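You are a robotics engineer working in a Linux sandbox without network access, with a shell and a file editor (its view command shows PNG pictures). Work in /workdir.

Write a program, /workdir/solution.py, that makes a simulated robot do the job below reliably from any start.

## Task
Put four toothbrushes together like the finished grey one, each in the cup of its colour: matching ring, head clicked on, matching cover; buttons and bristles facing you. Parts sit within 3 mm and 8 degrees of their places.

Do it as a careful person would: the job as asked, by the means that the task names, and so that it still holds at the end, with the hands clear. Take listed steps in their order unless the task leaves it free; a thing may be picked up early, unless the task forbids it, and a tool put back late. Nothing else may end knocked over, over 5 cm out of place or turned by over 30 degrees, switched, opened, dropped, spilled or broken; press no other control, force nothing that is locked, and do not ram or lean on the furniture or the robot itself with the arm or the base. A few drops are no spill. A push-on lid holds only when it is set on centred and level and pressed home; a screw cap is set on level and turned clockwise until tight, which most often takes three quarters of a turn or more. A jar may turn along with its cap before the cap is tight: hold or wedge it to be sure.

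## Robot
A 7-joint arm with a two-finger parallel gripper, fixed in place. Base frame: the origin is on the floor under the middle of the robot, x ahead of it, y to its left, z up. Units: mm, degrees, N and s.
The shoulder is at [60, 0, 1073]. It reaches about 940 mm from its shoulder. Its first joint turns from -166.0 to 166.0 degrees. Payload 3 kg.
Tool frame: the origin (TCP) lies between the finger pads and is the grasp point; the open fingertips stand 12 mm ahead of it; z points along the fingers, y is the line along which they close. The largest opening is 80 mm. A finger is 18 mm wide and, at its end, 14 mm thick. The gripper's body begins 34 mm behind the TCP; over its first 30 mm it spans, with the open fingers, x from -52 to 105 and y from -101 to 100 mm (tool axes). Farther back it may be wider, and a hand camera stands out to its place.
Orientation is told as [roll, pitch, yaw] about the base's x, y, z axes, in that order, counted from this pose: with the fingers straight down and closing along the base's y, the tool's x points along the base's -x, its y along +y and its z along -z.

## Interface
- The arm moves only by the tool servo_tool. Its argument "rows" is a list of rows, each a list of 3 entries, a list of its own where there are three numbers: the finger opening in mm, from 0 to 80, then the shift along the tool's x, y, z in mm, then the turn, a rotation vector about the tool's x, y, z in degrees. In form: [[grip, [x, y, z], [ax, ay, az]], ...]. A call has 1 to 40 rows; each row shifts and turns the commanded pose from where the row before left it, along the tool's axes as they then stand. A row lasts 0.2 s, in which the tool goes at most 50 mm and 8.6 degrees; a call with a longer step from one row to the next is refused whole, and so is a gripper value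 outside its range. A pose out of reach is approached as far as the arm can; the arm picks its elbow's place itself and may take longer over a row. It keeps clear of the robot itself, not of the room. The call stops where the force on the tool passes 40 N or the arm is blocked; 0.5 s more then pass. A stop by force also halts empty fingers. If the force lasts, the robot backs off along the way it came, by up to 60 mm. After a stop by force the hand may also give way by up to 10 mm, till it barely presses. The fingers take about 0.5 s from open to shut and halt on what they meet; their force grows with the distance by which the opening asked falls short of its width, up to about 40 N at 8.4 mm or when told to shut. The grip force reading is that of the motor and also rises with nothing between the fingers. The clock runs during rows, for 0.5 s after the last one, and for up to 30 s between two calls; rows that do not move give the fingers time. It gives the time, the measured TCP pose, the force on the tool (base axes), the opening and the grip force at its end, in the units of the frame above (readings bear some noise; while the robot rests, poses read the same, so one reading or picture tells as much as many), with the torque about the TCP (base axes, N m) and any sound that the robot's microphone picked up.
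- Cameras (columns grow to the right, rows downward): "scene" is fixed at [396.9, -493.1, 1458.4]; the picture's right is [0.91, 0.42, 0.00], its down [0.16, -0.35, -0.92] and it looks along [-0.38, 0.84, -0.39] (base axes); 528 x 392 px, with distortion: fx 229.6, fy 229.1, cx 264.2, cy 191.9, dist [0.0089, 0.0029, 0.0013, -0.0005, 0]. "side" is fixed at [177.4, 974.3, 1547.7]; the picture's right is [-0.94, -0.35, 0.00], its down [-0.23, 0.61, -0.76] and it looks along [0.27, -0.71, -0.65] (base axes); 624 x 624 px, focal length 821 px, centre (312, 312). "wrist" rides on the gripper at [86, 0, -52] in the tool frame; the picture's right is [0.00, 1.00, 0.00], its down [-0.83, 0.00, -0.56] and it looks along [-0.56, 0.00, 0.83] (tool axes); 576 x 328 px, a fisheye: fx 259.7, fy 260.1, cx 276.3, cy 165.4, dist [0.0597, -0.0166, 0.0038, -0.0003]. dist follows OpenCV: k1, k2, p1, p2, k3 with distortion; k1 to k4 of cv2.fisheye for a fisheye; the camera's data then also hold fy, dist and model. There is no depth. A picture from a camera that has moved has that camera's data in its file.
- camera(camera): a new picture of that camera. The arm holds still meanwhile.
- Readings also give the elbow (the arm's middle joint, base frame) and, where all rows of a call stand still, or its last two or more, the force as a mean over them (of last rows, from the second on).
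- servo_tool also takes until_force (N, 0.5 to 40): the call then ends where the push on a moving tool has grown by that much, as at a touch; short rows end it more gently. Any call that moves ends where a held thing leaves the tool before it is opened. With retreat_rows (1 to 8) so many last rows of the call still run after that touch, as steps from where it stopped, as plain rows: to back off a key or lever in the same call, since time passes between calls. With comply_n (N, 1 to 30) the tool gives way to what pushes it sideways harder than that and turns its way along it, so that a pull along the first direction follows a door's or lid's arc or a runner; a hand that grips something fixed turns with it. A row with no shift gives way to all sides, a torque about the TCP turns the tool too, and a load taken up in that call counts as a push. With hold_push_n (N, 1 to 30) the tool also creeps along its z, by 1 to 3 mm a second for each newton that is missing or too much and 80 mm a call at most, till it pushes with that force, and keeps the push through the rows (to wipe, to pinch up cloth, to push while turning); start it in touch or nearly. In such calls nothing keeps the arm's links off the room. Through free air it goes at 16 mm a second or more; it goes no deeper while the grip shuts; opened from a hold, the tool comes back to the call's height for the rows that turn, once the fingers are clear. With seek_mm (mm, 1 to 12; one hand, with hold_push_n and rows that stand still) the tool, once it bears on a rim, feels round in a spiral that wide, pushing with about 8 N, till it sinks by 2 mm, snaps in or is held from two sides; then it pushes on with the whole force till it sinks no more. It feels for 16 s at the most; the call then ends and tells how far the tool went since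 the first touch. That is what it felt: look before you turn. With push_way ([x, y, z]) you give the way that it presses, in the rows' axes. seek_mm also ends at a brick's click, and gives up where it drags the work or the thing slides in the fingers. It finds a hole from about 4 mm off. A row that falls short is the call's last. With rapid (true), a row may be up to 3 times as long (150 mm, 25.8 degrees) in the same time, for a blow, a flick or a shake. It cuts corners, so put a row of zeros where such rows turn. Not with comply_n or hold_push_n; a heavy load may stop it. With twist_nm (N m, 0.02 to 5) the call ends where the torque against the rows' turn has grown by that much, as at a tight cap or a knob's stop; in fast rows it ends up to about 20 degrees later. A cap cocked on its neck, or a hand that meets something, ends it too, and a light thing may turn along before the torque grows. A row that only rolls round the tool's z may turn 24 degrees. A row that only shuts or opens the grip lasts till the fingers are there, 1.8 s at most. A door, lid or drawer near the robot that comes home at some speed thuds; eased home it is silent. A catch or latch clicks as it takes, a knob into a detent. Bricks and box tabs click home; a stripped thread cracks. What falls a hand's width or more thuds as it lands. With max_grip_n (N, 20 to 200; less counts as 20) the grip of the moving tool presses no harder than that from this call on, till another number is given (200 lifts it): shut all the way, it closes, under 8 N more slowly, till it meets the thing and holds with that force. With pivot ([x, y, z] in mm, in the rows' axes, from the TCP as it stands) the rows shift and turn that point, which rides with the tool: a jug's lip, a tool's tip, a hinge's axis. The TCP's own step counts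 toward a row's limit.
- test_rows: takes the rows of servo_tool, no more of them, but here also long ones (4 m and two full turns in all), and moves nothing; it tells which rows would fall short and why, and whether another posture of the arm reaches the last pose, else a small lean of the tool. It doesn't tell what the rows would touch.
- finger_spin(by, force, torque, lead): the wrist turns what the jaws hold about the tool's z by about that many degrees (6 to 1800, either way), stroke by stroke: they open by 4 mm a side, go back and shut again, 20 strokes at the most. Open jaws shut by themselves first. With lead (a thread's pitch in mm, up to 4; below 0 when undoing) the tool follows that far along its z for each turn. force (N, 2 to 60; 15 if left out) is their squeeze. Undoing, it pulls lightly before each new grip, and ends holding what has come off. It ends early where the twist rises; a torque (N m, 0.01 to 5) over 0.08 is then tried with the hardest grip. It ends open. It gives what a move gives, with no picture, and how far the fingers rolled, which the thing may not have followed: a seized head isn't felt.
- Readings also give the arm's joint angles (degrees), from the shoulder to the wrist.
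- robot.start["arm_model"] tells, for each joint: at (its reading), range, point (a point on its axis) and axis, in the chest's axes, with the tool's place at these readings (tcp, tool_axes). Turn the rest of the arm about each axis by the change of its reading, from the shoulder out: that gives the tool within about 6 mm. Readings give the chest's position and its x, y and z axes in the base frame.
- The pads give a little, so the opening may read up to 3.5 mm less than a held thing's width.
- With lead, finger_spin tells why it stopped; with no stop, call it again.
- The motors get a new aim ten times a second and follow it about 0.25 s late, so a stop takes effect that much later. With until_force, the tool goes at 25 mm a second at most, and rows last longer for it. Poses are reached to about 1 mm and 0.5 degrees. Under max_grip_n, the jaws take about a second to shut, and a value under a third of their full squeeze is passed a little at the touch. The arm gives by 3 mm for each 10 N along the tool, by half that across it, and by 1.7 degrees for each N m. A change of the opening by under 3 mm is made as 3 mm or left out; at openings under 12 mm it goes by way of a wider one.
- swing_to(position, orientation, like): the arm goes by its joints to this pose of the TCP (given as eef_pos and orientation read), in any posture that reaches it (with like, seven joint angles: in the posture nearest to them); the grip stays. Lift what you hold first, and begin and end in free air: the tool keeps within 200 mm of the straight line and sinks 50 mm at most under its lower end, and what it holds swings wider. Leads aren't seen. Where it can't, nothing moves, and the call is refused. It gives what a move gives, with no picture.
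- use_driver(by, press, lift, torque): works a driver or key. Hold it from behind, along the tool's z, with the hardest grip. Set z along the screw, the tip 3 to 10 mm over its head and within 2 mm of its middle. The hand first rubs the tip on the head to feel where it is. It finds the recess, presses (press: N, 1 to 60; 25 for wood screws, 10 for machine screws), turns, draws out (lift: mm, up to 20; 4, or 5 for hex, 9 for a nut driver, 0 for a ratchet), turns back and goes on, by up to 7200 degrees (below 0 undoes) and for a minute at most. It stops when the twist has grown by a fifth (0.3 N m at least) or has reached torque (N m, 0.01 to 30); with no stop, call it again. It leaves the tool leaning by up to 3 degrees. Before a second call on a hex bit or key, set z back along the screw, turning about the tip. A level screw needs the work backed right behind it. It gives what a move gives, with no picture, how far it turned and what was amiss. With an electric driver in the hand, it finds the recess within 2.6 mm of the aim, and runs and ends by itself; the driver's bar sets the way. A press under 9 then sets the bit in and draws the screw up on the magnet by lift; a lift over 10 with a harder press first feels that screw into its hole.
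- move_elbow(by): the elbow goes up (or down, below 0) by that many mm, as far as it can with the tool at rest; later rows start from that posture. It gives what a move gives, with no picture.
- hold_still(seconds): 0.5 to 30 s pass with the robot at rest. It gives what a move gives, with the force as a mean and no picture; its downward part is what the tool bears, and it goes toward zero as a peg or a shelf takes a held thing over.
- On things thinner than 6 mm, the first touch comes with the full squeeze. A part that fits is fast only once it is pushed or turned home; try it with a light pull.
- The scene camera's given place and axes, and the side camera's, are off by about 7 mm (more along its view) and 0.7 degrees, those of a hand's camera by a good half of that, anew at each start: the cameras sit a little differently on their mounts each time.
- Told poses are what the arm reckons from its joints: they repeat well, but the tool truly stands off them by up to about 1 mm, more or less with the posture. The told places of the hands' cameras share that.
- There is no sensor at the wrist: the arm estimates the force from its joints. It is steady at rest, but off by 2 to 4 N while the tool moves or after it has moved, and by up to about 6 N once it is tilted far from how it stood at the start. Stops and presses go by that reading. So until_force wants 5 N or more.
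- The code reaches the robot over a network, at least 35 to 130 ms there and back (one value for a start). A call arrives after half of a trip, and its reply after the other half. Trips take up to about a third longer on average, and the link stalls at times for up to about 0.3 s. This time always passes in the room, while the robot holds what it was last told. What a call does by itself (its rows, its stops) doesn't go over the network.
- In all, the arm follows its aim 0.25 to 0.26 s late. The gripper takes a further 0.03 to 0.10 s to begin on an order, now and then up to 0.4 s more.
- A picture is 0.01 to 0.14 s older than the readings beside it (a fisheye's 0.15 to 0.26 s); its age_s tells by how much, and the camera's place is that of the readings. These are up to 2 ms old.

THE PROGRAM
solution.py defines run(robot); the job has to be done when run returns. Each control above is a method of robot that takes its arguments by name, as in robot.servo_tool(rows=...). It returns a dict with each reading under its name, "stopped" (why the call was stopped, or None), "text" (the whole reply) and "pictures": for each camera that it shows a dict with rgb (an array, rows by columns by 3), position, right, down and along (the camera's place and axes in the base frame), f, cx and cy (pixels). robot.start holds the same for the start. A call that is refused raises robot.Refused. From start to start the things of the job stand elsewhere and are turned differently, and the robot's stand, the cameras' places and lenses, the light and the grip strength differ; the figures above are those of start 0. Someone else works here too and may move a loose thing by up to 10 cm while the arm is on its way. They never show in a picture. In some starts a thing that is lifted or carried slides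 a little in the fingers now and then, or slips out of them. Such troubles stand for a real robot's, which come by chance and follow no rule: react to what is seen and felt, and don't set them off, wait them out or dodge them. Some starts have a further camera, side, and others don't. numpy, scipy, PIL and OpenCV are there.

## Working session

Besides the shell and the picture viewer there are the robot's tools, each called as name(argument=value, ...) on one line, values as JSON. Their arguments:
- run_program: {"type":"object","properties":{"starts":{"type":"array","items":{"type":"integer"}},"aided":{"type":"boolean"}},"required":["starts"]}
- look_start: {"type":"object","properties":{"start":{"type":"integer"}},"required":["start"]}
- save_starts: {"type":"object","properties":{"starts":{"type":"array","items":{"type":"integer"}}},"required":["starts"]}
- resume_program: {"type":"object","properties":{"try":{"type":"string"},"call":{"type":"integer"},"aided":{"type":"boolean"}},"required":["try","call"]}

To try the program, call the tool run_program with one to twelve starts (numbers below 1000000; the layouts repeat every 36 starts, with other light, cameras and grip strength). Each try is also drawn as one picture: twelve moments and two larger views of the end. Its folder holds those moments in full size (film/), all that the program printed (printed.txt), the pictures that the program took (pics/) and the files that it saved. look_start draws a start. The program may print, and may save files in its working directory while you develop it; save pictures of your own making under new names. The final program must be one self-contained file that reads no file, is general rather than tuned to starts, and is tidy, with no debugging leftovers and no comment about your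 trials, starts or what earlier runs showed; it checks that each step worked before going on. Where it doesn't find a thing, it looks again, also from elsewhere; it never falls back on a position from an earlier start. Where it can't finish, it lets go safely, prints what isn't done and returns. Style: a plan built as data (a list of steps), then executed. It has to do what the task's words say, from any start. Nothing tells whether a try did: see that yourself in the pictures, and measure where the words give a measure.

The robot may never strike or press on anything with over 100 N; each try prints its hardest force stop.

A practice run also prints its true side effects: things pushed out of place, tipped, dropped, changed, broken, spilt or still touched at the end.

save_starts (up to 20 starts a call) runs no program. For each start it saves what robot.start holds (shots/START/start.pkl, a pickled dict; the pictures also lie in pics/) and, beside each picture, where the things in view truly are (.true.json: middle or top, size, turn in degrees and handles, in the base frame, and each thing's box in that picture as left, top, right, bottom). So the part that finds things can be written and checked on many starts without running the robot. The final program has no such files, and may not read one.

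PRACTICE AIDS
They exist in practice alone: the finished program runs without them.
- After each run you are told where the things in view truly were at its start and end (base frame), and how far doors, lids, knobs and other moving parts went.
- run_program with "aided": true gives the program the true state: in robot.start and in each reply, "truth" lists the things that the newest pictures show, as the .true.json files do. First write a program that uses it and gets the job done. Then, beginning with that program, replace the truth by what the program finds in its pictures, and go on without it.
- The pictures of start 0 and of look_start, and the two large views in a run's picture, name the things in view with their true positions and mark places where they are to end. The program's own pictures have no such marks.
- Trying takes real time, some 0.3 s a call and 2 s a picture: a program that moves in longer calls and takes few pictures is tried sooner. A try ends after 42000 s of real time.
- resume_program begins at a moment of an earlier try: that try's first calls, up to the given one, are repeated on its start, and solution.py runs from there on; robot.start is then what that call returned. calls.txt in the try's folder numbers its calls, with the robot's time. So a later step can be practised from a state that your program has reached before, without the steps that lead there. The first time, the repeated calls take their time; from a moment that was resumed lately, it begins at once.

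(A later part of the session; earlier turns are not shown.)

```bash
cd /workdir && ls && wc -l src/*.py && cat src/a_base.py src/b_view.py
```

```text
__pycache__
bak
build.py
cal0.py
col.py
crop.py
devlib.py
devsolution.py
dv.py
ed.py
exp.py
fing.py
fit0.py
layouts.pkl
lg.py
m3.npy
orth.py
pics
pv.py
rec.py
runs
sc3.pkl
sheet.py
shots
sol.py
solution.py
src
start0
summ.py
t1.py
t10.py
t11.py
t12.py
t13.py
t14.py
t15.py
t16.py
t17.py
t2.py
t3.py
t4.py
t5.py
t6.py
t7.py
t8.py
t9.py
tl.py
v
vis0.py
  157 src/a_base.py
  379 src/b_view.py
  129 src/c_arm.py
  174 src/d_room.py
  287 src/e_scene.py
  291 src/f_work.py
 1417 total
"""Assemble four toothbrushes in the cups of their colours.

The wrist camera surveys the worktop and part models are fitted to the outlines in its pictures.
A plan (a list of steps) is built from that and then executed. Every step looks at its part again,
picks a grasp that clears the surroundings, and is checked by touch and by sight.
Units are mm, degrees and N; poses are 4 x 4 matrices in the base frame.
"""
import itertools
from collections import Counter, namedtuple
from dataclasses import dataclass, replace

import cv2
import numpy as np
from numpy.linalg import inv, norm
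from scipy import ndimage, optimize
from scipy.spatial.transform import Rotation

# ---------------------------------------------------------------- geometry

X, Y, Z = np.eye(3)


def unit(v):
    return v / (norm(v, axis=-1, keepdims=True) + 1e-12)


def shift(v):
    pose = np.eye(4)
    pose[:3, 3] = v
    return pose


def turn(rotvec):
    pose = np.eye(4)
    pose[:3, :3] = cv2.Rodrigues(np.radians(rotvec, dtype=float))[0]
    return pose


def turn_about(point, rotvec):
    return shift(point) @ turn(rotvec) @ shift(-point)


def rotvec_of(pose):
    return Rotation.from_matrix(pose[:3, :3]).as_rotvec(degrees=True)


def tilt_between(a, b):
    """The shortest rotation vector that takes direction a to direction b."""
    axis = np.cross(a, b)
    return unit(axis) * np.degrees(np.arctan2(norm(axis), a @ b))


def moved_to(pose, position):
    return shift(position - pose[:3, 3]) @ pose


def apply(pose, points):
    return points @ pose[:3, :3].T + pose[:3, 3]


def bearing(v):
    return np.degrees(np.arctan2(v[1], v[0]))


def heading(angle):
    return turn(angle * Z)[:3, 0]


def wrap(angle):
    return (angle + 180) % 360 - 180


def lattice(*axes):
    return np.stack(np.meshgrid(*axes, indexing="ij"), -1).astype(float)


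def box(xs, ys, zs):
    return lattice(xs, ys, zs).reshape(-1, 3)


def lathe(*profile):
    """Points of a round body, from (radius, height) pairs."""
    angles = np.linspace(0, 2 * np.pi, 36, endpoint=False)
    return np.array([(r * np.cos(a), r * np.sin(a), z) for r, z in profile for a in angles])


# ---------------------------------------------------------------- parts

COLOURS = ("yellow", "pink", "teal", "blue")

# A part's frame has its origin under its foot, z along its axis and its front towards -y.
#   pieces: its convex bodies, whose outline is trusted above the height `hidden`
#   extras: further bodies that only take up room
#   marks:  flat patches of another tint, with the way that they face; the first is on its front
#   seat:   where its foot belongs on the part below it, and `entry`: how far it slides on
Shape = namedtuple("Shape", "size pieces hidden extras marks seat entry", defaults=(-1, [], [], (0, 0, 0), 0))
Mark = namedtuple("Mark", "tint corners normal")
SHAPES = {
    "cup": Shape((38, 38, 26), [lathe((17.5, 0), (19.2, 26))], hidden=16),
    "handle": Shape((27, 27, 135), [lathe((13.5, 0), (13.5, 105), (12.9, 115), (12, 122), (11, 131), (9.7, 135))],
                    hidden=36, extras=[lathe((4, 135), (4, 166))],
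                    marks=[Mark("white", box((-6, 6), (-14.2, -12.3), (53, 103)), -Y)],
                    entry=27),
    "ring": Shape((19, 19, 9), [lathe((9.5, 0), (9.5, 9))], seat=(0, 0, 135), entry=31),
    "head": Shape((14, 14, 84), [lathe((7, 0), (7, 24), (4, 36))],
                  extras=[box((-6.3, 6.3), (-12, 3), (60, 84))],
                  marks=[Mark("blue", box((-1.5, 1.5), (-12, -11.5), (63.5, 81.3)), -Y),
                         Mark("blue", box((-1.5, 1.5), (-12, -3.2), (80.5, 81.3)), Z)],
                  seat=(0, 0, 9), entry=22),
    "cover": Shape((17.5, 20.8, 28.8), [box((-8.75, 8.75), (-10.4, 10.4), (0, 28.8))],
                   seat=(0, -4.5, 57.6), entry=27),
}
KINDS = tuple(SHAPES)  # from the bottom up


@dataclass(eq=False)
class Part:
    kind: str
    colour: str
    pose: np.ndarray
    match: float = 0.0  # the share of its outline that the last fit found

    def __str__(self):
        return f"{self.colour} {self.kind}"

    @property
    def shape(self):
        return SHAPES[self.kind]

    @property
    def foot(self):
        return self.pose[:3, 3]

    @property
    def axis(self):
        return self.pose[:3, 2]

    @property
    def centre(self):
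        return self.foot + self.axis * self.shape.size[2] / 2

    @property
    def upright(self):
        return self.axis[2] > .995

    @property
    def bodies(self):
        return [apply(self.pose, body) for body in self.shape.pieces + self.shape.extras]

    def turned(self, rotvec):
        """Its pose after a turn about its centre."""
        return turn_about(self.centre, rotvec) @ self.pose

    def seat_on(self, below):
        return below.pose @ shift(self.shape.seat)


# ---------------------------------------------------------------- pictures

def ramp(x, low, high):
    return np.clip((x - low) / (high - low), 0, 1)


# How much a pixel is of a tint, from a = log(red / green) and b = log(blue / green), both taken
# against the worktop.
TINTS = {
    "yellow": lambda a, b: ramp(-b, .3, .65) * ramp(a, .6, .4),
    "pink": lambda a, b: ramp(a + b / 2, .1, .3) * ramp(b + a / 3, -.05, .08),
    "teal": lambda a, b: ramp(-a, .12, .32) * ramp(b + a / 2, .12, 0),
    "blue": lambda a, b: ramp(b - a, .22, .45) * ramp(b + a / 2, 0, .1) * ramp(-a, 0, .1),
    "white": lambda a, b: ramp(np.hypot(a + .02, b - .03), .26, .1),
    "wood": lambda a, b: ramp(np.hypot(a - .13, (b + .28) * .6), .14, .06),
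}


def chroma(rgb):
    level = np.log(rgb + np.float32(4))
    return level[..., ::2] - level[..., 1:2]


def sample(image, pixels):
    flat = pixels.reshape(len(pixels), -1, 2).astype(np.float32)
    values = cv2.remap(image, flat, None, cv2.INTER_LINEAR, borderMode=cv2.BORDER_REPLICATE)
    return values.reshape(pixels.shape[:-1] + image.shape[2:]).astype(np.float32)


def told_pose(picture):
    pose = shift(picture["position"])
    axes = np.column_stack([picture[name] for name in ("right", "down", "along")])
    pose[:3, :3] = Rotation.from_matrix(axes).as_matrix()
    return pose


class Camera:
    """What is learnt about the wrist camera: its pose on the tool and its colour cast."""

    def __init__(self, picture, tool):
        self.told_mount = self.mount = inv(tool) @ told_pose(picture)
        self.cast = np.ones(3, np.float32)

    def learn_cast(self, views):
        pixels = np.concatenate([view.rgb[view.clear][::7] for view in views])
        bright = pixels[:, 2] >= np.percentile(pixels[:, 2], 70)
        self.cast = np.exp(np.insert(np.median(chroma(pixels[bright]), axis=0), 1, 0))

    def learn_place(self, views):
        """Shift the mount until the edges of the dark finger pads fall where they are seen."""
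        view = views[-1]
        grey = np.median([v.rgb.mean(2) for v in views], axis=0).astype(np.float32)
        half = view.opening / 2
        edges = [((8.75, half + 2, 9.45), (8.75, half + 7, 9.45), Z),
                 ((-8.75, half + 2, -5.47), (-8.75, half + 6, -5.47), -Z),
                 ((8.75, half + 9.38, -3), (8.75, half + 9.38, 7), Y),
                 ((-8.75, half + .1, -4), (-8.75, half + .1, -2), -Y)]
        sides = np.array([(1, 1, 1), (1, -1, 1)])
        points = np.concatenate([np.linspace(a, b, 6) * s for a, b, _ in edges for s in sides])
        outward = np.repeat([n * s for _, _, n in edges for s in sides], 6, axis=0)

        def misfit(offsets, width):
            at = points - np.reshape(offsets, (-1, 1, 3))
            inner, outer = (sample(grey, view.project(apply(view.tool, at + k * width * outward)))
                            for k in (-1, 1))
            return ((inner - outer) / (inner + outer + 40) ** .5).mean(1)

        offsets = box(*[np.arange(-12, 12.1, 1.0)] * 3)
        rough = offsets[misfit(offsets, 1.5).argmin()]
        simplex = rough + np.vstack([np.zeros(3), np.eye(3)]) * .5
        best = optimize.minimize(lambda offset: misfit(offset, .6)[0], rough, method="Nelder-Mead",
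                                 options={"initial_simplex": simplex, "xatol": .02})
        self.mount = shift(best.x) @ self.mount


class View:
    """One picture of the wrist camera, with its fisheye geometry."""

    def __init__(self, picture, opening, camera):
        self.rgb = np.ascontiguousarray(picture["rgb"], np.uint8)
        self.tool = told_pose(picture) @ inv(camera.told_mount)
        self.opening, self.camera = opening, camera
        self.focal = np.array([picture["f"], picture["fy"]])
        self.middle = np.array([picture["cx"], picture["cy"]])
        self.lens = np.append(np.asarray(picture["dist"])[3::-1], 1)
        self.inside, self.clear = self._masks()
        self._tints = {}

    @property
    def pose(self):
        return self.tool @ self.camera.mount

    def tint(self, colour):
        if colour not in self._tints:
            ratios = cv2.GaussianBlur(chroma(self.rgb / self.camera.cast), (0, 0), .7)
            self._tints[colour] = TINTS[colour](*cv2.split(ratios))
        return self._tints[colour]

    def project(self, points):
        pose = self.pose
        local = (points - pose[:3, 3]) @ pose[:3, :3]
        radius = np.hypot(local[..., 0], local[..., 1]) + 1e-9
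        angle = np.arctan2(radius, local[..., 2])
        scale = angle * np.polyval(self.lens, np.minimum(angle, 1.5) ** 2) / radius
        return local[..., :2] * scale[..., None] * self.focal + self.middle

    def ray(self, pixel):
        flat = (pixel - self.middle) / self.focal
        angle = norm(flat)
        for _ in range(6):
            angle = norm(flat) / np.polyval(self.lens, angle ** 2)
        return self.pose[:3, :3] @ np.append(unit(flat) * np.sin(angle), np.cos(angle))

    def _masks(self):
        """The pixels inside the lens circle, and those of them that the hand does not cover."""
        mask = np.zeros(self.rgb.shape[:2], np.uint8)
        cv2.circle(mask, self.middle.astype(int), int(1.1 * self.focal[0]), 1, -1)
        mask = np.pad(mask[5:-26, 5:-5], ((5, 26), (5, 5)))
        inside = mask > 0
        half = self.opening / 2
        finger = np.vstack([box((-13, 13), (half - 4, half + 16), (13,)),
                            box((-15, 15), (half - 4, half + 32), (-20, -45))])
        for side in (1, -1):
            pixels = self.project(apply(self.tool, finger * (1, side, 1)))
            cv2.fillConvexPoly(mask, cv2.convexHull(pixels.astype(np.int32)), 0)
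        return inside, mask > 0

    def shows(self, pixels, held=False):
        mask = self.inside if held else self.clear
        columns, rows = (np.clip(pixels[..., k], 0, mask.shape[1 - k] - 1).astype(int) for k in (0, 1))
        return mask[rows, columns]

    def outline(self, body):
        """Points along the outline of a convex body, their pixels and their outward normals."""
        rays = body - self.pose[:3, 3]
        ahead = unit(rays.mean(0))
        across = unit(np.cross(ahead, self.pose[:3, 1]))
        flat = rays @ np.column_stack([across, np.cross(ahead, across)]) / (rays @ ahead)[:, None]
        hull = cv2.convexHull((flat * 1000).astype(np.float32), returnPoints=False)[:, 0]
        loop = body[np.append(hull, hull[0])]
        lengths = np.append(0, np.cumsum(norm(np.diff(self.project(loop), axis=0), axis=1)))
        stations = np.linspace(.3, lengths[-1], int(np.clip(lengths[-1] / 2, 12, 120)), endpoint=False)
        points, onward = (np.column_stack([np.interp(stations + step, lengths, c) for c in loop.T])
                          for step in (0, .05))
        pixels = self.project(points)
        normals = unit(self.project(onward) - pixels)[:, ::-1] * (1, -1)
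        return points, pixels, normals * np.sign(((pixels - pixels.mean(0)) * normals).sum())

    def slopes(self, points, normals):
        """The pixels that each point moves along its normal for a mm along x, y and z."""
        moved = self.project(points + .01 * np.eye(3)[:, None]) - self.project(points)
        return (moved * normals).sum(2).T * 100

    def edges(self, pixels, normals, colour, reach):
        """How far along each normal the colour ends, in pixels, and whether it clearly does."""
        steps = np.arange(-reach - 4, reach + 4.1, .5)
        across = pixels[:, None] + steps[:, None] * normals[:, None]
        strips = sample(self.rgb, across)
        kernel = np.sign(np.arange(6, -7, -1)) / 6
        drop = ndimage.correlate1d(sample(self.tint(colour), across), kernel, axis=1)[:, 8:-8]
        at = (drop - .01 * abs(steps[8:-8])).argmax(1) + 8
        for _ in range(2):
            window = strips[np.arange(len(at))[:, None], at[:, None] + np.arange(-5, 6)]
            window = window - window[:, -2:].mean(1, keepdims=True)
            step = window[:, :2].mean(1, keepdims=True)
            filled = np.clip((window * step).sum(2) / ((step ** 2).sum(2) + 1e-6), -.2, 1.2)
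            offsets = steps[at] + (filled[:, 1:-1].sum(1) - 4.5) / 2
            at = np.clip(np.rint((offsets - steps[0]) * 2).astype(int), 5, len(steps) - 6)
        return offsets, drop.max(1) > .45


# ---------------------------------------------------------------- fitting and finding

# How far a pose may be off: three shifts and three turns.
LOOSE = (20, 20, 20, 30, 30, 30)
LEVEL = (20, 20, 20, .02, .02, 30)
SIDEWAYS = (20, 20, .02, .02, .02, .02)


def facing(part, mark, view):
    """How squarely a mark faces the camera."""
    return unit(apply(inv(part.pose), view.pose[:3, 3]) - mark.corners.mean(0)) @ mark.normal


def outline_errors(part, view, reach, held=False):
    """The outline points found in a view, their errors in pixels, the pixels that each one moves
    for a mm of shift, and how many points were looked for."""
    if not view.shows(view.project(part.centre), held=True):
        return np.zeros((0, 3)), np.zeros(0), np.zeros((0, 3)), 0
    bodies = [(part.colour, piece) for piece in part.shape.pieces]
    if part.colour == "white":  # too faint against the worktop to go by alone
        bodies += [mark[:2] for mark in part.shape.marks if facing(part, mark, view) > .3]
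    results = []
    for colour, body in bodies:
        points, pixels, normals = view.outline(apply(part.pose, body))
        results.append((points, pixels, normals, *view.edges(pixels, normals, colour, reach)))
    points, pixels, normals, errors, found = (np.concatenate(column) for column in zip(*results))
    wanted = view.shows(pixels, held) & ((points - part.foot) @ part.axis > part.shape.hidden)
    found &= wanted
    return points[found], errors[found], view.slopes(points, normals)[found], wanted.sum()


def motion_slopes(points, slopes, frame):
    """Pixels per mm and per degree of a motion of the points along and about a frame's axes."""
    turns = np.radians(np.cross(points - frame[:3, 3], slopes))
    return np.hstack([slopes @ frame[:3, :3], turns @ frame[:3, :3]])


def motion(step):
    return shift(step[:3]) @ turn(step[3:6])


def rate(part, views, held=False):
    """The share of a part's outline that is where its pose says, in the better half of the views."""
    shares = []
    for view in views:
        _, errors, slopes, wanted = outline_errors(part, view, 2, held)
        if wanted > 8:
            shares.append((abs(errors) < .6 + .4 * norm(slopes, axis=1)).sum() / wanted)
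    return np.mean(sorted(shares)[len(shares) // 3:]) if shares else 0.0


def fit(parts, views, freedom, reaches=(6, 4, 3, 2, 2), axes=np.eye(4), held=False, calibrate=False):
    """Move the parts, and with `calibrate` the camera's mount, until the outlines match the views.

    `freedom` is counted along `axes`. A seventh unknown of each part takes up the blur of its edge.
    """
    mount_freedom = (.3, .3, .02, 1, 1, 1) if calibrate else (1e-4,) * 6
    stiffness = np.concatenate([np.tile([*freedom, .1], len(parts)), mount_freedom]) ** -2.0
    total = np.zeros(len(stiffness))
    for reach in reaches:
        matrix, pull = np.diag(stiffness), -stiffness * total
        frames = [moved_to(axes, part.centre) for part in parts]
        for (k, part), view in itertools.product(enumerate(parts), views):
            points, errors, slopes, wanted = outline_errors(part, view, reach, held)
            if len(errors) <= .15 * wanted:
                continue
            errors = errors - total[7 * k + 6]
            rows = np.column_stack([motion_slopes(points, slopes, frames[k]), np.ones(len(errors)),
                                    -motion_slopes(points, slopes, view.tool)])
            weighted = rows.T / (1 + (errors / (reach ** 2 / 8)) ** 2)
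            index = np.r_[7 * k:7 * k + 7, -6:0]
            matrix[np.ix_(index, index)] += weighted @ rows
            pull[index] += weighted @ errors
        step = np.linalg.solve(matrix, pull)
        total += step
        for k, part in enumerate(parts):
            change = frames[k] @ motion(step[7 * k:]) @ inv(frames[k])
            part.pose = change @ part.pose
            if part.kind != "cover":  # a round outline tells nothing of the spin
                part.pose = part.turned(-(rotvec_of(change) @ part.axis) * part.axis)
        if calibrate:
            views[0].camera.mount = motion(step[-6:]) @ views[0].camera.mount
    for part in parts:
        part.match = rate(part, views, held)


def nearest_views(views, point, count):
    showing = [view for view in views if view.shows(view.project(point))]
    return sorted(showing, key=lambda view: norm(view.pose[:3, 3] - point))[:count]


def votes(views, points, colours):
    """For each colour, the share of the views in which each point has it."""
    tints = np.zeros((len(colours),) + points.shape[:-1], np.float32)
    count = np.zeros(points.shape[:-1], np.float32)
    for view in views:
        pixels = view.project(points)
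        shown = view.shows(pixels)
        count += shown
        for k, colour in enumerate(colours):
            tints[k] += shown * sample(view.tint(colour), pixels)
    return tints / np.maximum(count, min(3, len(views)))


def peaks(share, points, radii, height):
    """The places where votes between two radii, over some height, stand out; the plainest first."""
    cell, layer = norm(points[1, 0, 0] - points[0, 0, 0]), norm(points[0, 0, 1] - points[0, 0, 0])
    distance = norm(lattice(*[np.arange(-12, 13)] * 2), axis=-1) * cell
    lump, around = ((low <= distance) & (distance <= high) for low, high in (radii, radii[1] + np.array([4, 13])))
    contrast = cv2.filter2D(share, -1, lump / lump.sum() - around / around.sum())
    contrast = ndimage.uniform_filter1d(contrast, int(height / layer) | 1, mode="constant")
    window = [int(18 / cell) | 1] * 2 + [int((height + 20) / layer) | 1]
    best = (contrast == ndimage.maximum_filter(contrast, window)) & (contrast > .12)
    return points[best][np.argsort(-contrast[best])]


# The attitudes in which each kind of part may rest, from which fits are started.
STANDING = [np.eye(4)]
RESTING = {
    "ring": STANDING + [turn(a * Z) @ turn(90 * X) for a in range(0, 180, 45)]
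    + [turn(a * Z) @ turn(40 * X) for a in range(0, 360, 90)],
    "cover": [turn(a * Z) @ turn(side) for side in (0 * X, 90 * X, 90 * Y) for a in range(0, 180, 45)],
}


def recognise(kind, colour, places, attitudes, views):
    """The best fit of such a part at each of the places, the best of all first."""
    results, rough = [], SIDEWAYS if kind == "head" else LEVEL
    for place in places:
        near = nearest_views(views, place, 8)
        middle = shift(-Z * SHAPES[kind].size[2] / 2)
        trials = [Part(kind, colour, shift(place) @ attitude @ middle) for attitude in attitudes]
        for trial in trials:
            fit([trial], near, rough, (7, 5, 3))
        trials = sorted(trials, key=lambda trial: -trial.match)[:4]
        for trial in trials:
            fit([trial], near, LOOSE if kind in RESTING else rough, (4, 3, 3, 2, 2))
        results.append(max(trials, key=lambda trial: trial.match))
    return sorted(results, key=lambda trial: -trial.match)


def levelled(part):
    """A copy of a part, tipped onto the face that it is nearest to resting on."""
    faces = np.vstack([part.pose[:3, :3].T, -part.pose[:3, :3].T])
    if part.kind != "cover":
        faces = np.array([part.axis, -part.axis, unit(Z - part.axis * part.axis[2])])
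    return replace(part, pose=part.turned(tilt_between(faces[faces[:, 2].argmax()], Z)))


def settle(part, views):
    """Fit a resting part. It is taken to be on a face unless a lean fits clearly better."""
    wide = (8, 6, 4, 3, 2, 2)
    leaning = replace(part)
    if part.kind in RESTING:
        fit([leaning], views, LOOSE, wide)
    trials = [levelled(part), levelled(leaning)]
    lean = norm(rotvec_of(inv(leaning.pose) @ trials[1].pose))
    fit(trials, views, SIDEWAYS if part.kind == "head" and part.upright else LEVEL, wide)
    best = max(trials, key=lambda trial: trial.match)
    if lean > (15 if part.kind == "ring" else 6) and leaning.match > best.match + .08:
        best = leaning
    part.pose, part.match = best.pose, best.match
    if (part.kind == "ring" and part.axis[2] < 0
            or part.kind == "cover" and end_brightness(part, 1, views) < end_brightness(part, 0, views)):
        part.pose = part.turned(180 * part.pose[:3, 0])


def end_brightness(cover, end, views):
    """How bright a cover's foot (0) or top (1) is against the rest of it; the open end is dark."""
    patch = apply(cover.pose, box((-3, 0, 3), (-4, 0, 4), (end * 28.8,)))
    whole = apply(cover.pose, box((-7, 0, 7), (-9, 0, 9), (4, 11, 18, 25)))
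    ratios = [np.mean(sample(view.rgb, view.project(patch))) / np.mean(sample(view.rgb, view.project(whole)))
              for view in nearest_views(views, cover.centre, 10)
              if unit(view.pose[:3, 3] - cover.centre) @ cover.axis * (2 * end - 1) > .4]
    return np.median(ratios) if ratios else .6


def face(part, views):
    """Spin a handle or a head to where the mark on its front is seen; tells whether it is."""
    mark = part.shape.marks[0]
    inner = box(*np.linspace(mark.corners[0], mark.corners[-1], 6)[1:-1].T)
    trials = [replace(part, pose=part.pose @ turn(spin * Z)) for spin in range(0, 360, 6)]
    for trial in trials:
        seen, weight = 0, .2
        for view in views:
            pixels = view.project(apply(trial.pose, inner))
            square = ramp(facing(trial, mark, view), .2, .7) * view.shows(pixels).all()
            seen, weight = seen + square * sample(view.tint(mark.tint), pixels).mean(), weight + square
        trial.match = seen / weight
    best = max(trials, key=lambda trial: trial.match)
    if best.match > .2:
        part.pose = best.pose
    return best.match > .2


def spin_error(handle, view):
    """By how many degrees the button panel is further round than the handle's pose says."""
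    mark, spin = handle.shape.marks[0], 0.0
    for reach in (8, 4, 2):
        points, pixels, normals = view.outline(apply(handle.pose @ turn(spin * Z), mark.corners))
        errors, found = view.edges(pixels, -normals, handle.colour, reach)
        slopes = motion_slopes(points, view.slopes(points, -normals), handle.pose)[:, 5]
        sides = [found & (side * slopes > .5 * abs(slopes).max()) for side in (1, -1)]
        if min(side.sum() for side in sides) > 4:
            spin += np.mean([np.median(errors[side] / slopes[side]) for side in sides])
    return spin
```

```bash
cd /workdir && cat src/c_arm.py src/d_room.py
```

```text
# ---------------------------------------------------------------- the arm

DOWN = turn(180 * Y)  # the tool with its fingers down, at no yaw
SHOULDER = np.array([60.0, 0.0, 1073.0])
MIDDLE_YAW = 45  # the yaw, counted from the arm's bearing, with the last joint at mid-range


class Setback(Exception):
    """Something did not go as it should."""


def tool_pose(position, yaw, tilt=(0, 0, 0)):
    return shift(position) @ turn(tilt) @ turn(yaw * Z) @ DOWN


def tool_terms(pose):
    """The position, yaw and tilt of a pose, with the yaw wound as the last joint can take it."""
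    tilt = tilt_between(-Z, pose[:3, 2])
    middle = bearing(pose[:3, 3] - SHOULDER) + MIDDLE_YAW
    return pose[:3, 3], middle + wrap(bearing(-(turn(-tilt) @ pose)[:3, 0]) - middle), tilt


def between(start, goal, step, swing):
    """Poses on the straight way to a goal, at most `step` mm and about `swing` degrees apart."""
    first, last = tool_terms(start), tool_terms(goal)
    length, yaw, tilt = (norm(b - a) for a, b in zip(first, last))
    count = int(max(length / step, np.hypot(yaw + tilt / 3, tilt) / swing)) + 1
    return [tool_pose(*(a + (b - a) * k / count for a, b in zip(first, last))) for k in range(1, count + 1)]


def wrist_and_elbow(pose):
    """Roughly where the wrist and the elbow are for a tool pose, with the elbow up."""
    along = pose[:3, 2]
    back = pose[:3, 3] - 207 * along
    elbow = SHOULDER + 300 * Z
    for _ in range(2):
        wrist = back + 88 * unit(np.cross(along, np.cross(elbow - back, along)))
        span, way = norm(wrist - SHOULDER), unit(wrist - SHOULDER)
        out = np.clip((span ** 2 + 327 ** 2 - 393 ** 2) / (2 * span), -327, 327)
        elbow = SHOULDER + out * way + np.sqrt(327 ** 2 - out ** 2) * unit(Z - way * way[2])
    return wrist, elbow


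def stretch(pose):
    """How far the wrist is from the shoulder; the arm is straight at 720 mm."""
    return norm(wrist_and_elbow(pose)[0] - SHOULDER)


def comfortable(pose):
    """Whether the arm holds this pose well inside its reach and its joints' ranges."""
    wrist, elbow = wrist_and_elbow(pose)
    forearm = unit(wrist - elbow) @ pose[:3, :3]
    roll = wrap(bearing(-forearm) - MIDDLE_YAW)
    return 260 < norm(wrist - SHOULDER) < 695 and abs(roll) < 145 and forearm[2] < .94


def within_reach(pose):
    """The pose, drawn in towards the robot and turned back as far as the arm needs."""
    position, yaw, tilt = tool_terms(pose)
    middle = bearing(position - SHOULDER) + MIDDLE_YAW
    pose = tool_pose(position, np.clip(yaw, middle - 138, middle + 138), tilt)
    while stretch(pose) > 680:
        pose = shift(5 * unit((SHOULDER - position) * (1, 1, 0))) @ pose
    return pose


class Arm:
    def __init__(self, robot):
        self.robot = robot
        self.reading = robot.start
        self.grip = self.opening
        self.sounds = ""

    @property
    def pose(self):
        pose = shift(self.reading["eef_pos"])
        pose[:3, :3] = Rotation.from_euler("xyz", self.reading["orientation"], degrees=True).as_matrix()
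        return pose @ DOWN

    @property
    def opening(self):
        return float(np.clip(self.reading["gripper_width"], 0, 80))

    def _rows(self, goals, step, swing):
        poses = [self.pose]
        for goal in goals:
            if len(poses) == 1 or not np.allclose(poses[-1], goal):
                poses += between(poses[-1], goal, step, swing) + [goal]
        changes = [inv(a) @ b for a, b in zip(poses, poses[1:])]
        return [[self.grip, change[:3, 3].tolist(), rotvec_of(change).tolist()] for change in changes]

    def _still(self, count):
        return [[self.grip, [0, 0, 0], [0, 0, 0]]] * count

    def _send(self, rows, **options):
        """Run rows; tells whether they were stopped."""
        for first in range(0, len(rows), 40):
            self.reading = self.robot.servo_tool(rows=rows[first:first + 40], **options)
            self.sounds += str(self.reading.get("heard") or "")
            if self.reading["stopped"] or "out of reach" in self.reading["text"]:
                return True
        return False

    def can_reach(self, *goals):
        return "would fall short" not in self.robot.test_rows(rows=self._rows(goals, 300, 60))

    def move(self, *goals, step=40):
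        """Go through free air and come to rest."""
        if self._send(self._rows(goals, step, 8) + self._still(2)):
            raise Setback(f"the arm fell short ({self.reading['stopped'] or 'out of reach'})")

    def lower(self, goal, force):
        """Line up over a goal and go slowly down to it, or until a touch of that force.
        Tells how far above the goal the tool ends."""
        lined_up = shift(max(self.height_over(goal) - 2, 0) * Z) @ goal
        self._send(self._rows([lined_up, goal], 4, 2), until_force=force)
        return self.height_over(goal)

    def height_over(self, pose):
        return self.pose[2, 3] - pose[2, 3]

    def rise(self, height):
        self.move(shift(height * Z) @ self.pose, step=12)

        self.grip = float(opening)
        self._send(self._still(4))


# ---------------------------------------------------------------- room for the hand

def shell(spacing, *ranges):
    """Points over the faces of a box."""
    points = box(*(np.linspace(low, high, int((high - low) / spacing) + 2) for low, high in ranges))
    return points[((points == points[0]) | (points == points[-1])).any(1)]


HAND_BOXES = np.array([((-19, 19), (-101, 101), (-100, -33)),  # the gripper's body
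                       ((-52, -19), (-17, 17), (-100, -43)),  # its plug
                       ((19, 72), (-16, 16), (-100, -69)),  # the camera's stalk
                       ((72, 102), (-15, 15), (-100, -46))])  # the camera
HAND = np.vstack([shell(7, *ranges) for ranges in HAND_BOXES]
                 + [lathe((30, -98), (40, -98), *((50, z) for z in range(-98, -260, -12)))])
FOREARM = shell(12, (-250, 50), (-58, 132), (-55, -20))
GAP = 6  # between an open finger and the part


def fingers(width):
    """The room that the fingers take between holding that width and standing open around it."""
    inner, outer = width / 2, width / 2 + GAP
    finger = np.vstack([shell(4, (-9, 9), (inner, outer + 14), (-10, 13)),
                        shell(6, (-11, 11), (inner, outer + 19), (-33, -10))])
    return np.vstack([finger, finger * (1, -1, 1)])


def hand_and_forearm(tool):
    wrist, elbow = wrist_and_elbow(tool)
    ahead = unit(wrist - elbow)
    left = unit(np.cross(ahead, tool[:3, 2]))
    return np.vstack([apply(tool, HAND), wrist + FOREARM @ np.array([ahead, left, np.cross(ahead, left)])])


class Terrain:
    """The heights of all that stands on the worktop, mm by mm, widened by a few margins."""

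    MARGINS = np.array([1, 2, 3, 5, 8, 11, 15])

    def __init__(self, corner, heights, bodies):
        self.corner = corner
        heights = heights.copy()
        for body in bodies:
            outline = cv2.convexHull(np.rint(body - corner)[:, 1::-1].astype(np.int32))
            np.maximum(heights, cv2.fillConvexPoly(np.zeros_like(heights), outline, body[:, 2].max()), out=heights)
        layers = [heights]
        for radius in np.diff(self.MARGINS, prepend=0):
            disc = cv2.getStructuringElement(cv2.MORPH_ELLIPSE, (2 * radius + 1,) * 2)
            layers.append(cv2.dilate(layers[-1], disc))
        self.layers = np.stack(layers[1:], -1)

    def gaps(self, points):
        """How far the lowest of the points is over the terrain, at each margin."""
        cells = np.clip(np.rint(points - self.corner)[:, :2], 0, len(self.layers) - 1).astype(int)
        return (points[:, 2:] - self.layers[cells[:, 0], cells[:, 1]]).min(0)

    def clearance(self, tool, finger_points):
        """The margin that the hand keeps at a pose, and so on the way straight down to it.
        The fingertips may come down to what is under them."""
        kept = (self.gaps(apply(tool, finger_points)) > -2.5) & (self.gaps(hand_and_forearm(tool)) > self.MARGINS)
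        return self.MARGINS[kept].max(initial=0)

    def safe_height(self, tool, load):
        """The lowest height at which the tool, with the points `load`, keeps the widest margin."""
        points = np.vstack([apply(tool, load), hand_and_forearm(tool)])
        return tool[2, 3] - self.gaps(points)[-1] + self.MARGINS[-1]

    def arch(self, start, goal, load):
        """The corners of the shortest arch over everything between two poses."""
        way = [start] + between(start, goal, 8, 4)
        heights = np.array([max(self.safe_height(pose, load), pose[2, 3]) for pose in way])
        corners = [0]
        while corners[-1] < len(way) - 1:
            rises = heights[corners[-1] + 1:] - heights[corners[-1]]
            corners.append(corners[-1] + 1 + np.argmax((rises - 1) / np.arange(1, len(rises) + 1)))
        return [shift((heights[k] - way[k][2, 3]) * Z) @ way[k] for k in corners]

    def route(self, start, goal, load, front):
        """A short, low way between two poses that stays within reach: direct, or round by the front."""
        best, least = None, np.inf
        for detour in (0, 70, 140):
            stops = [start] + [shift(detour * front) @ pose for pose in (start, goal) if detour] + [goal]
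            corners = [corner for a, b in zip(stops, stops[1:]) for corner in self.arch(a, b, load)] + [goal]
            legs = np.diff([pose[:3, 3] for pose in [start] + corners], axis=0)
            beyond = max(max(stretch(pose) - 708, 260 - stretch(pose), 0) for pose in corners)
            cost = norm(legs, axis=1).sum() + abs(legs[:, 2]).sum() / 2 + 100 * beyond
            if cost < least:
                best, least = corners, cost
        return best


# ---------------------------------------------------------------- choosing grasps

# Where a part can be pinched: the TCP's pose in the part's frame before the hand leans about its
# closing axis, the width there, and a cost that is low where the pinch is deep and sure.
Pinch = namedtuple("Pinch", "pose width cost")
PINCHES = {
    "handle": [Pinch(tool_pose(height * Z, spin), width, cost) for spin in range(0, 360, 15)
               for height, width, cost in ((133.5, 23, 25), (116, 26.5, 3), (106, 27, 0))
               if height > 110 or abs(spin % 180 - 90) <= 45],
    "ring": [Pinch(tool_pose(4.5 * Z, spin), 19, 0) for spin in range(0, 360, 10)],
    "head": [Pinch(tool_pose(height * Z, spin), 12.5, (height - 68) + (spin - 90) / 10)
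             for height in (68, 76) for spin in (90, 270)],
    "cover": [Pinch(tool_pose(height * Z, spin), 17.5 if spin % 180 else 20.8, (height - 16) / 2)
              for height in (16, 23) for spin in range(0, 360, 90)]
    + [Pinch(shift(14.4 * Z) @ turn(side * X), 28.8, 6) for side in (90, -90)],
}
Move = namedtuple("Move", "cost hold width goal")  # `hold` is the tool's pose in the part's frame


def awkwardness(tool, finger_points, terrain):
    """The cost of bringing the tool to a pose: it grows with tilt, wrist roll and lack of room."""
    if tool[2, 2] > -.35 or not comfortable(tool):
        return np.inf
    position, yaw, tilt = tool_terms(tool)
    roll = yaw - bearing(position - SHOULDER) - MIDDLE_YAW / 2
    room = terrain.clearance(tool, finger_points)
    return 40 / room + (norm(tilt) / 15) ** 2 + (roll / 100) ** 2 if room else np.inf


def leans(part, pinch):
    """The leans of the hand about its closing axis at which it stays clear of the part itself."""
    outline = np.vstack([np.linspace(body, body * (1, 1, 0) + body[:, 2].min() * Z, 8).reshape(-1, 3)
                         for body in part.shape.pieces + part.shape.extras])
    for lean in range(-180, 180, 10):
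        points = apply(inv(pinch.pose @ turn(lean * Y)), outline)[:, None]
        if not ((HAND_BOXES[..., 0] < points) & (points < HAND_BOXES[..., 1])).all(2).any():
            yield lean


def picks(part, terrain):
    """The ways to take hold of a part where it is, the best first."""
    lowest = min(body[:, 2].min() for body in part.bodies)
    found = []
    for pinch in PINCHES[part.kind]:
        finger_points = fingers(pinch.width)
        square = part.pose @ pinch.pose
        up = unit(Z - square[:3, 1] * square[2, 1])  # along the pads
        for lean, raised in itertools.product(leans(part, pinch) if up[2] > .8 else (), (0, 3)):
            tool = square @ turn(lean * Y)
            lift = raised + max(0, lowest + .5 - apply(tool, finger_points)[:, 2].min()) / up[2]
            tool = shift(lift * up) @ tool
            cost = pinch.cost + lift / 3 + raised + awkwardness(tool, finger_points, terrain)
            if lift < 13 and cost < np.inf:
                found.append(Move(cost, inv(part.pose) @ tool, pinch.width, None))
    return sorted(found, key=lambda move: move.cost)


def moves(part, goals, terrain):
    """Grasps that serve both where the part is and at one of the goal poses, the best first."""
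    found, best = [], np.inf
    for pick in picks(part, terrain):
        if pick.cost > best:
            break
        finger_points = fingers(pick.width)
        costs = [pick.cost + awkwardness(goal @ pick.hold, finger_points, terrain) for goal in goals]
        if min(costs) < np.inf:
            found.append(pick._replace(cost=min(costs), goal=goals[np.argmin(costs)]))
            best = min(best, *costs)
    return sorted(found, key=lambda move: move.cost)


def least_cost(options):
    return options[0].cost if options else np.inf


def seats(part, below):
    """All the poses in which a part sits right on the one below it."""
    spins = {"ring": range(0, 360, 15), "cover": (0, 180)}.get(part.kind, (0,))
    poses = [part.seat_on(below) @ turn(spin * Z) for spin in spins]
    if part.kind == "ring" and not part.upright:
        poses += [replace(part, pose=pose).turned(180 * X) for pose in poses]
    return poses
```

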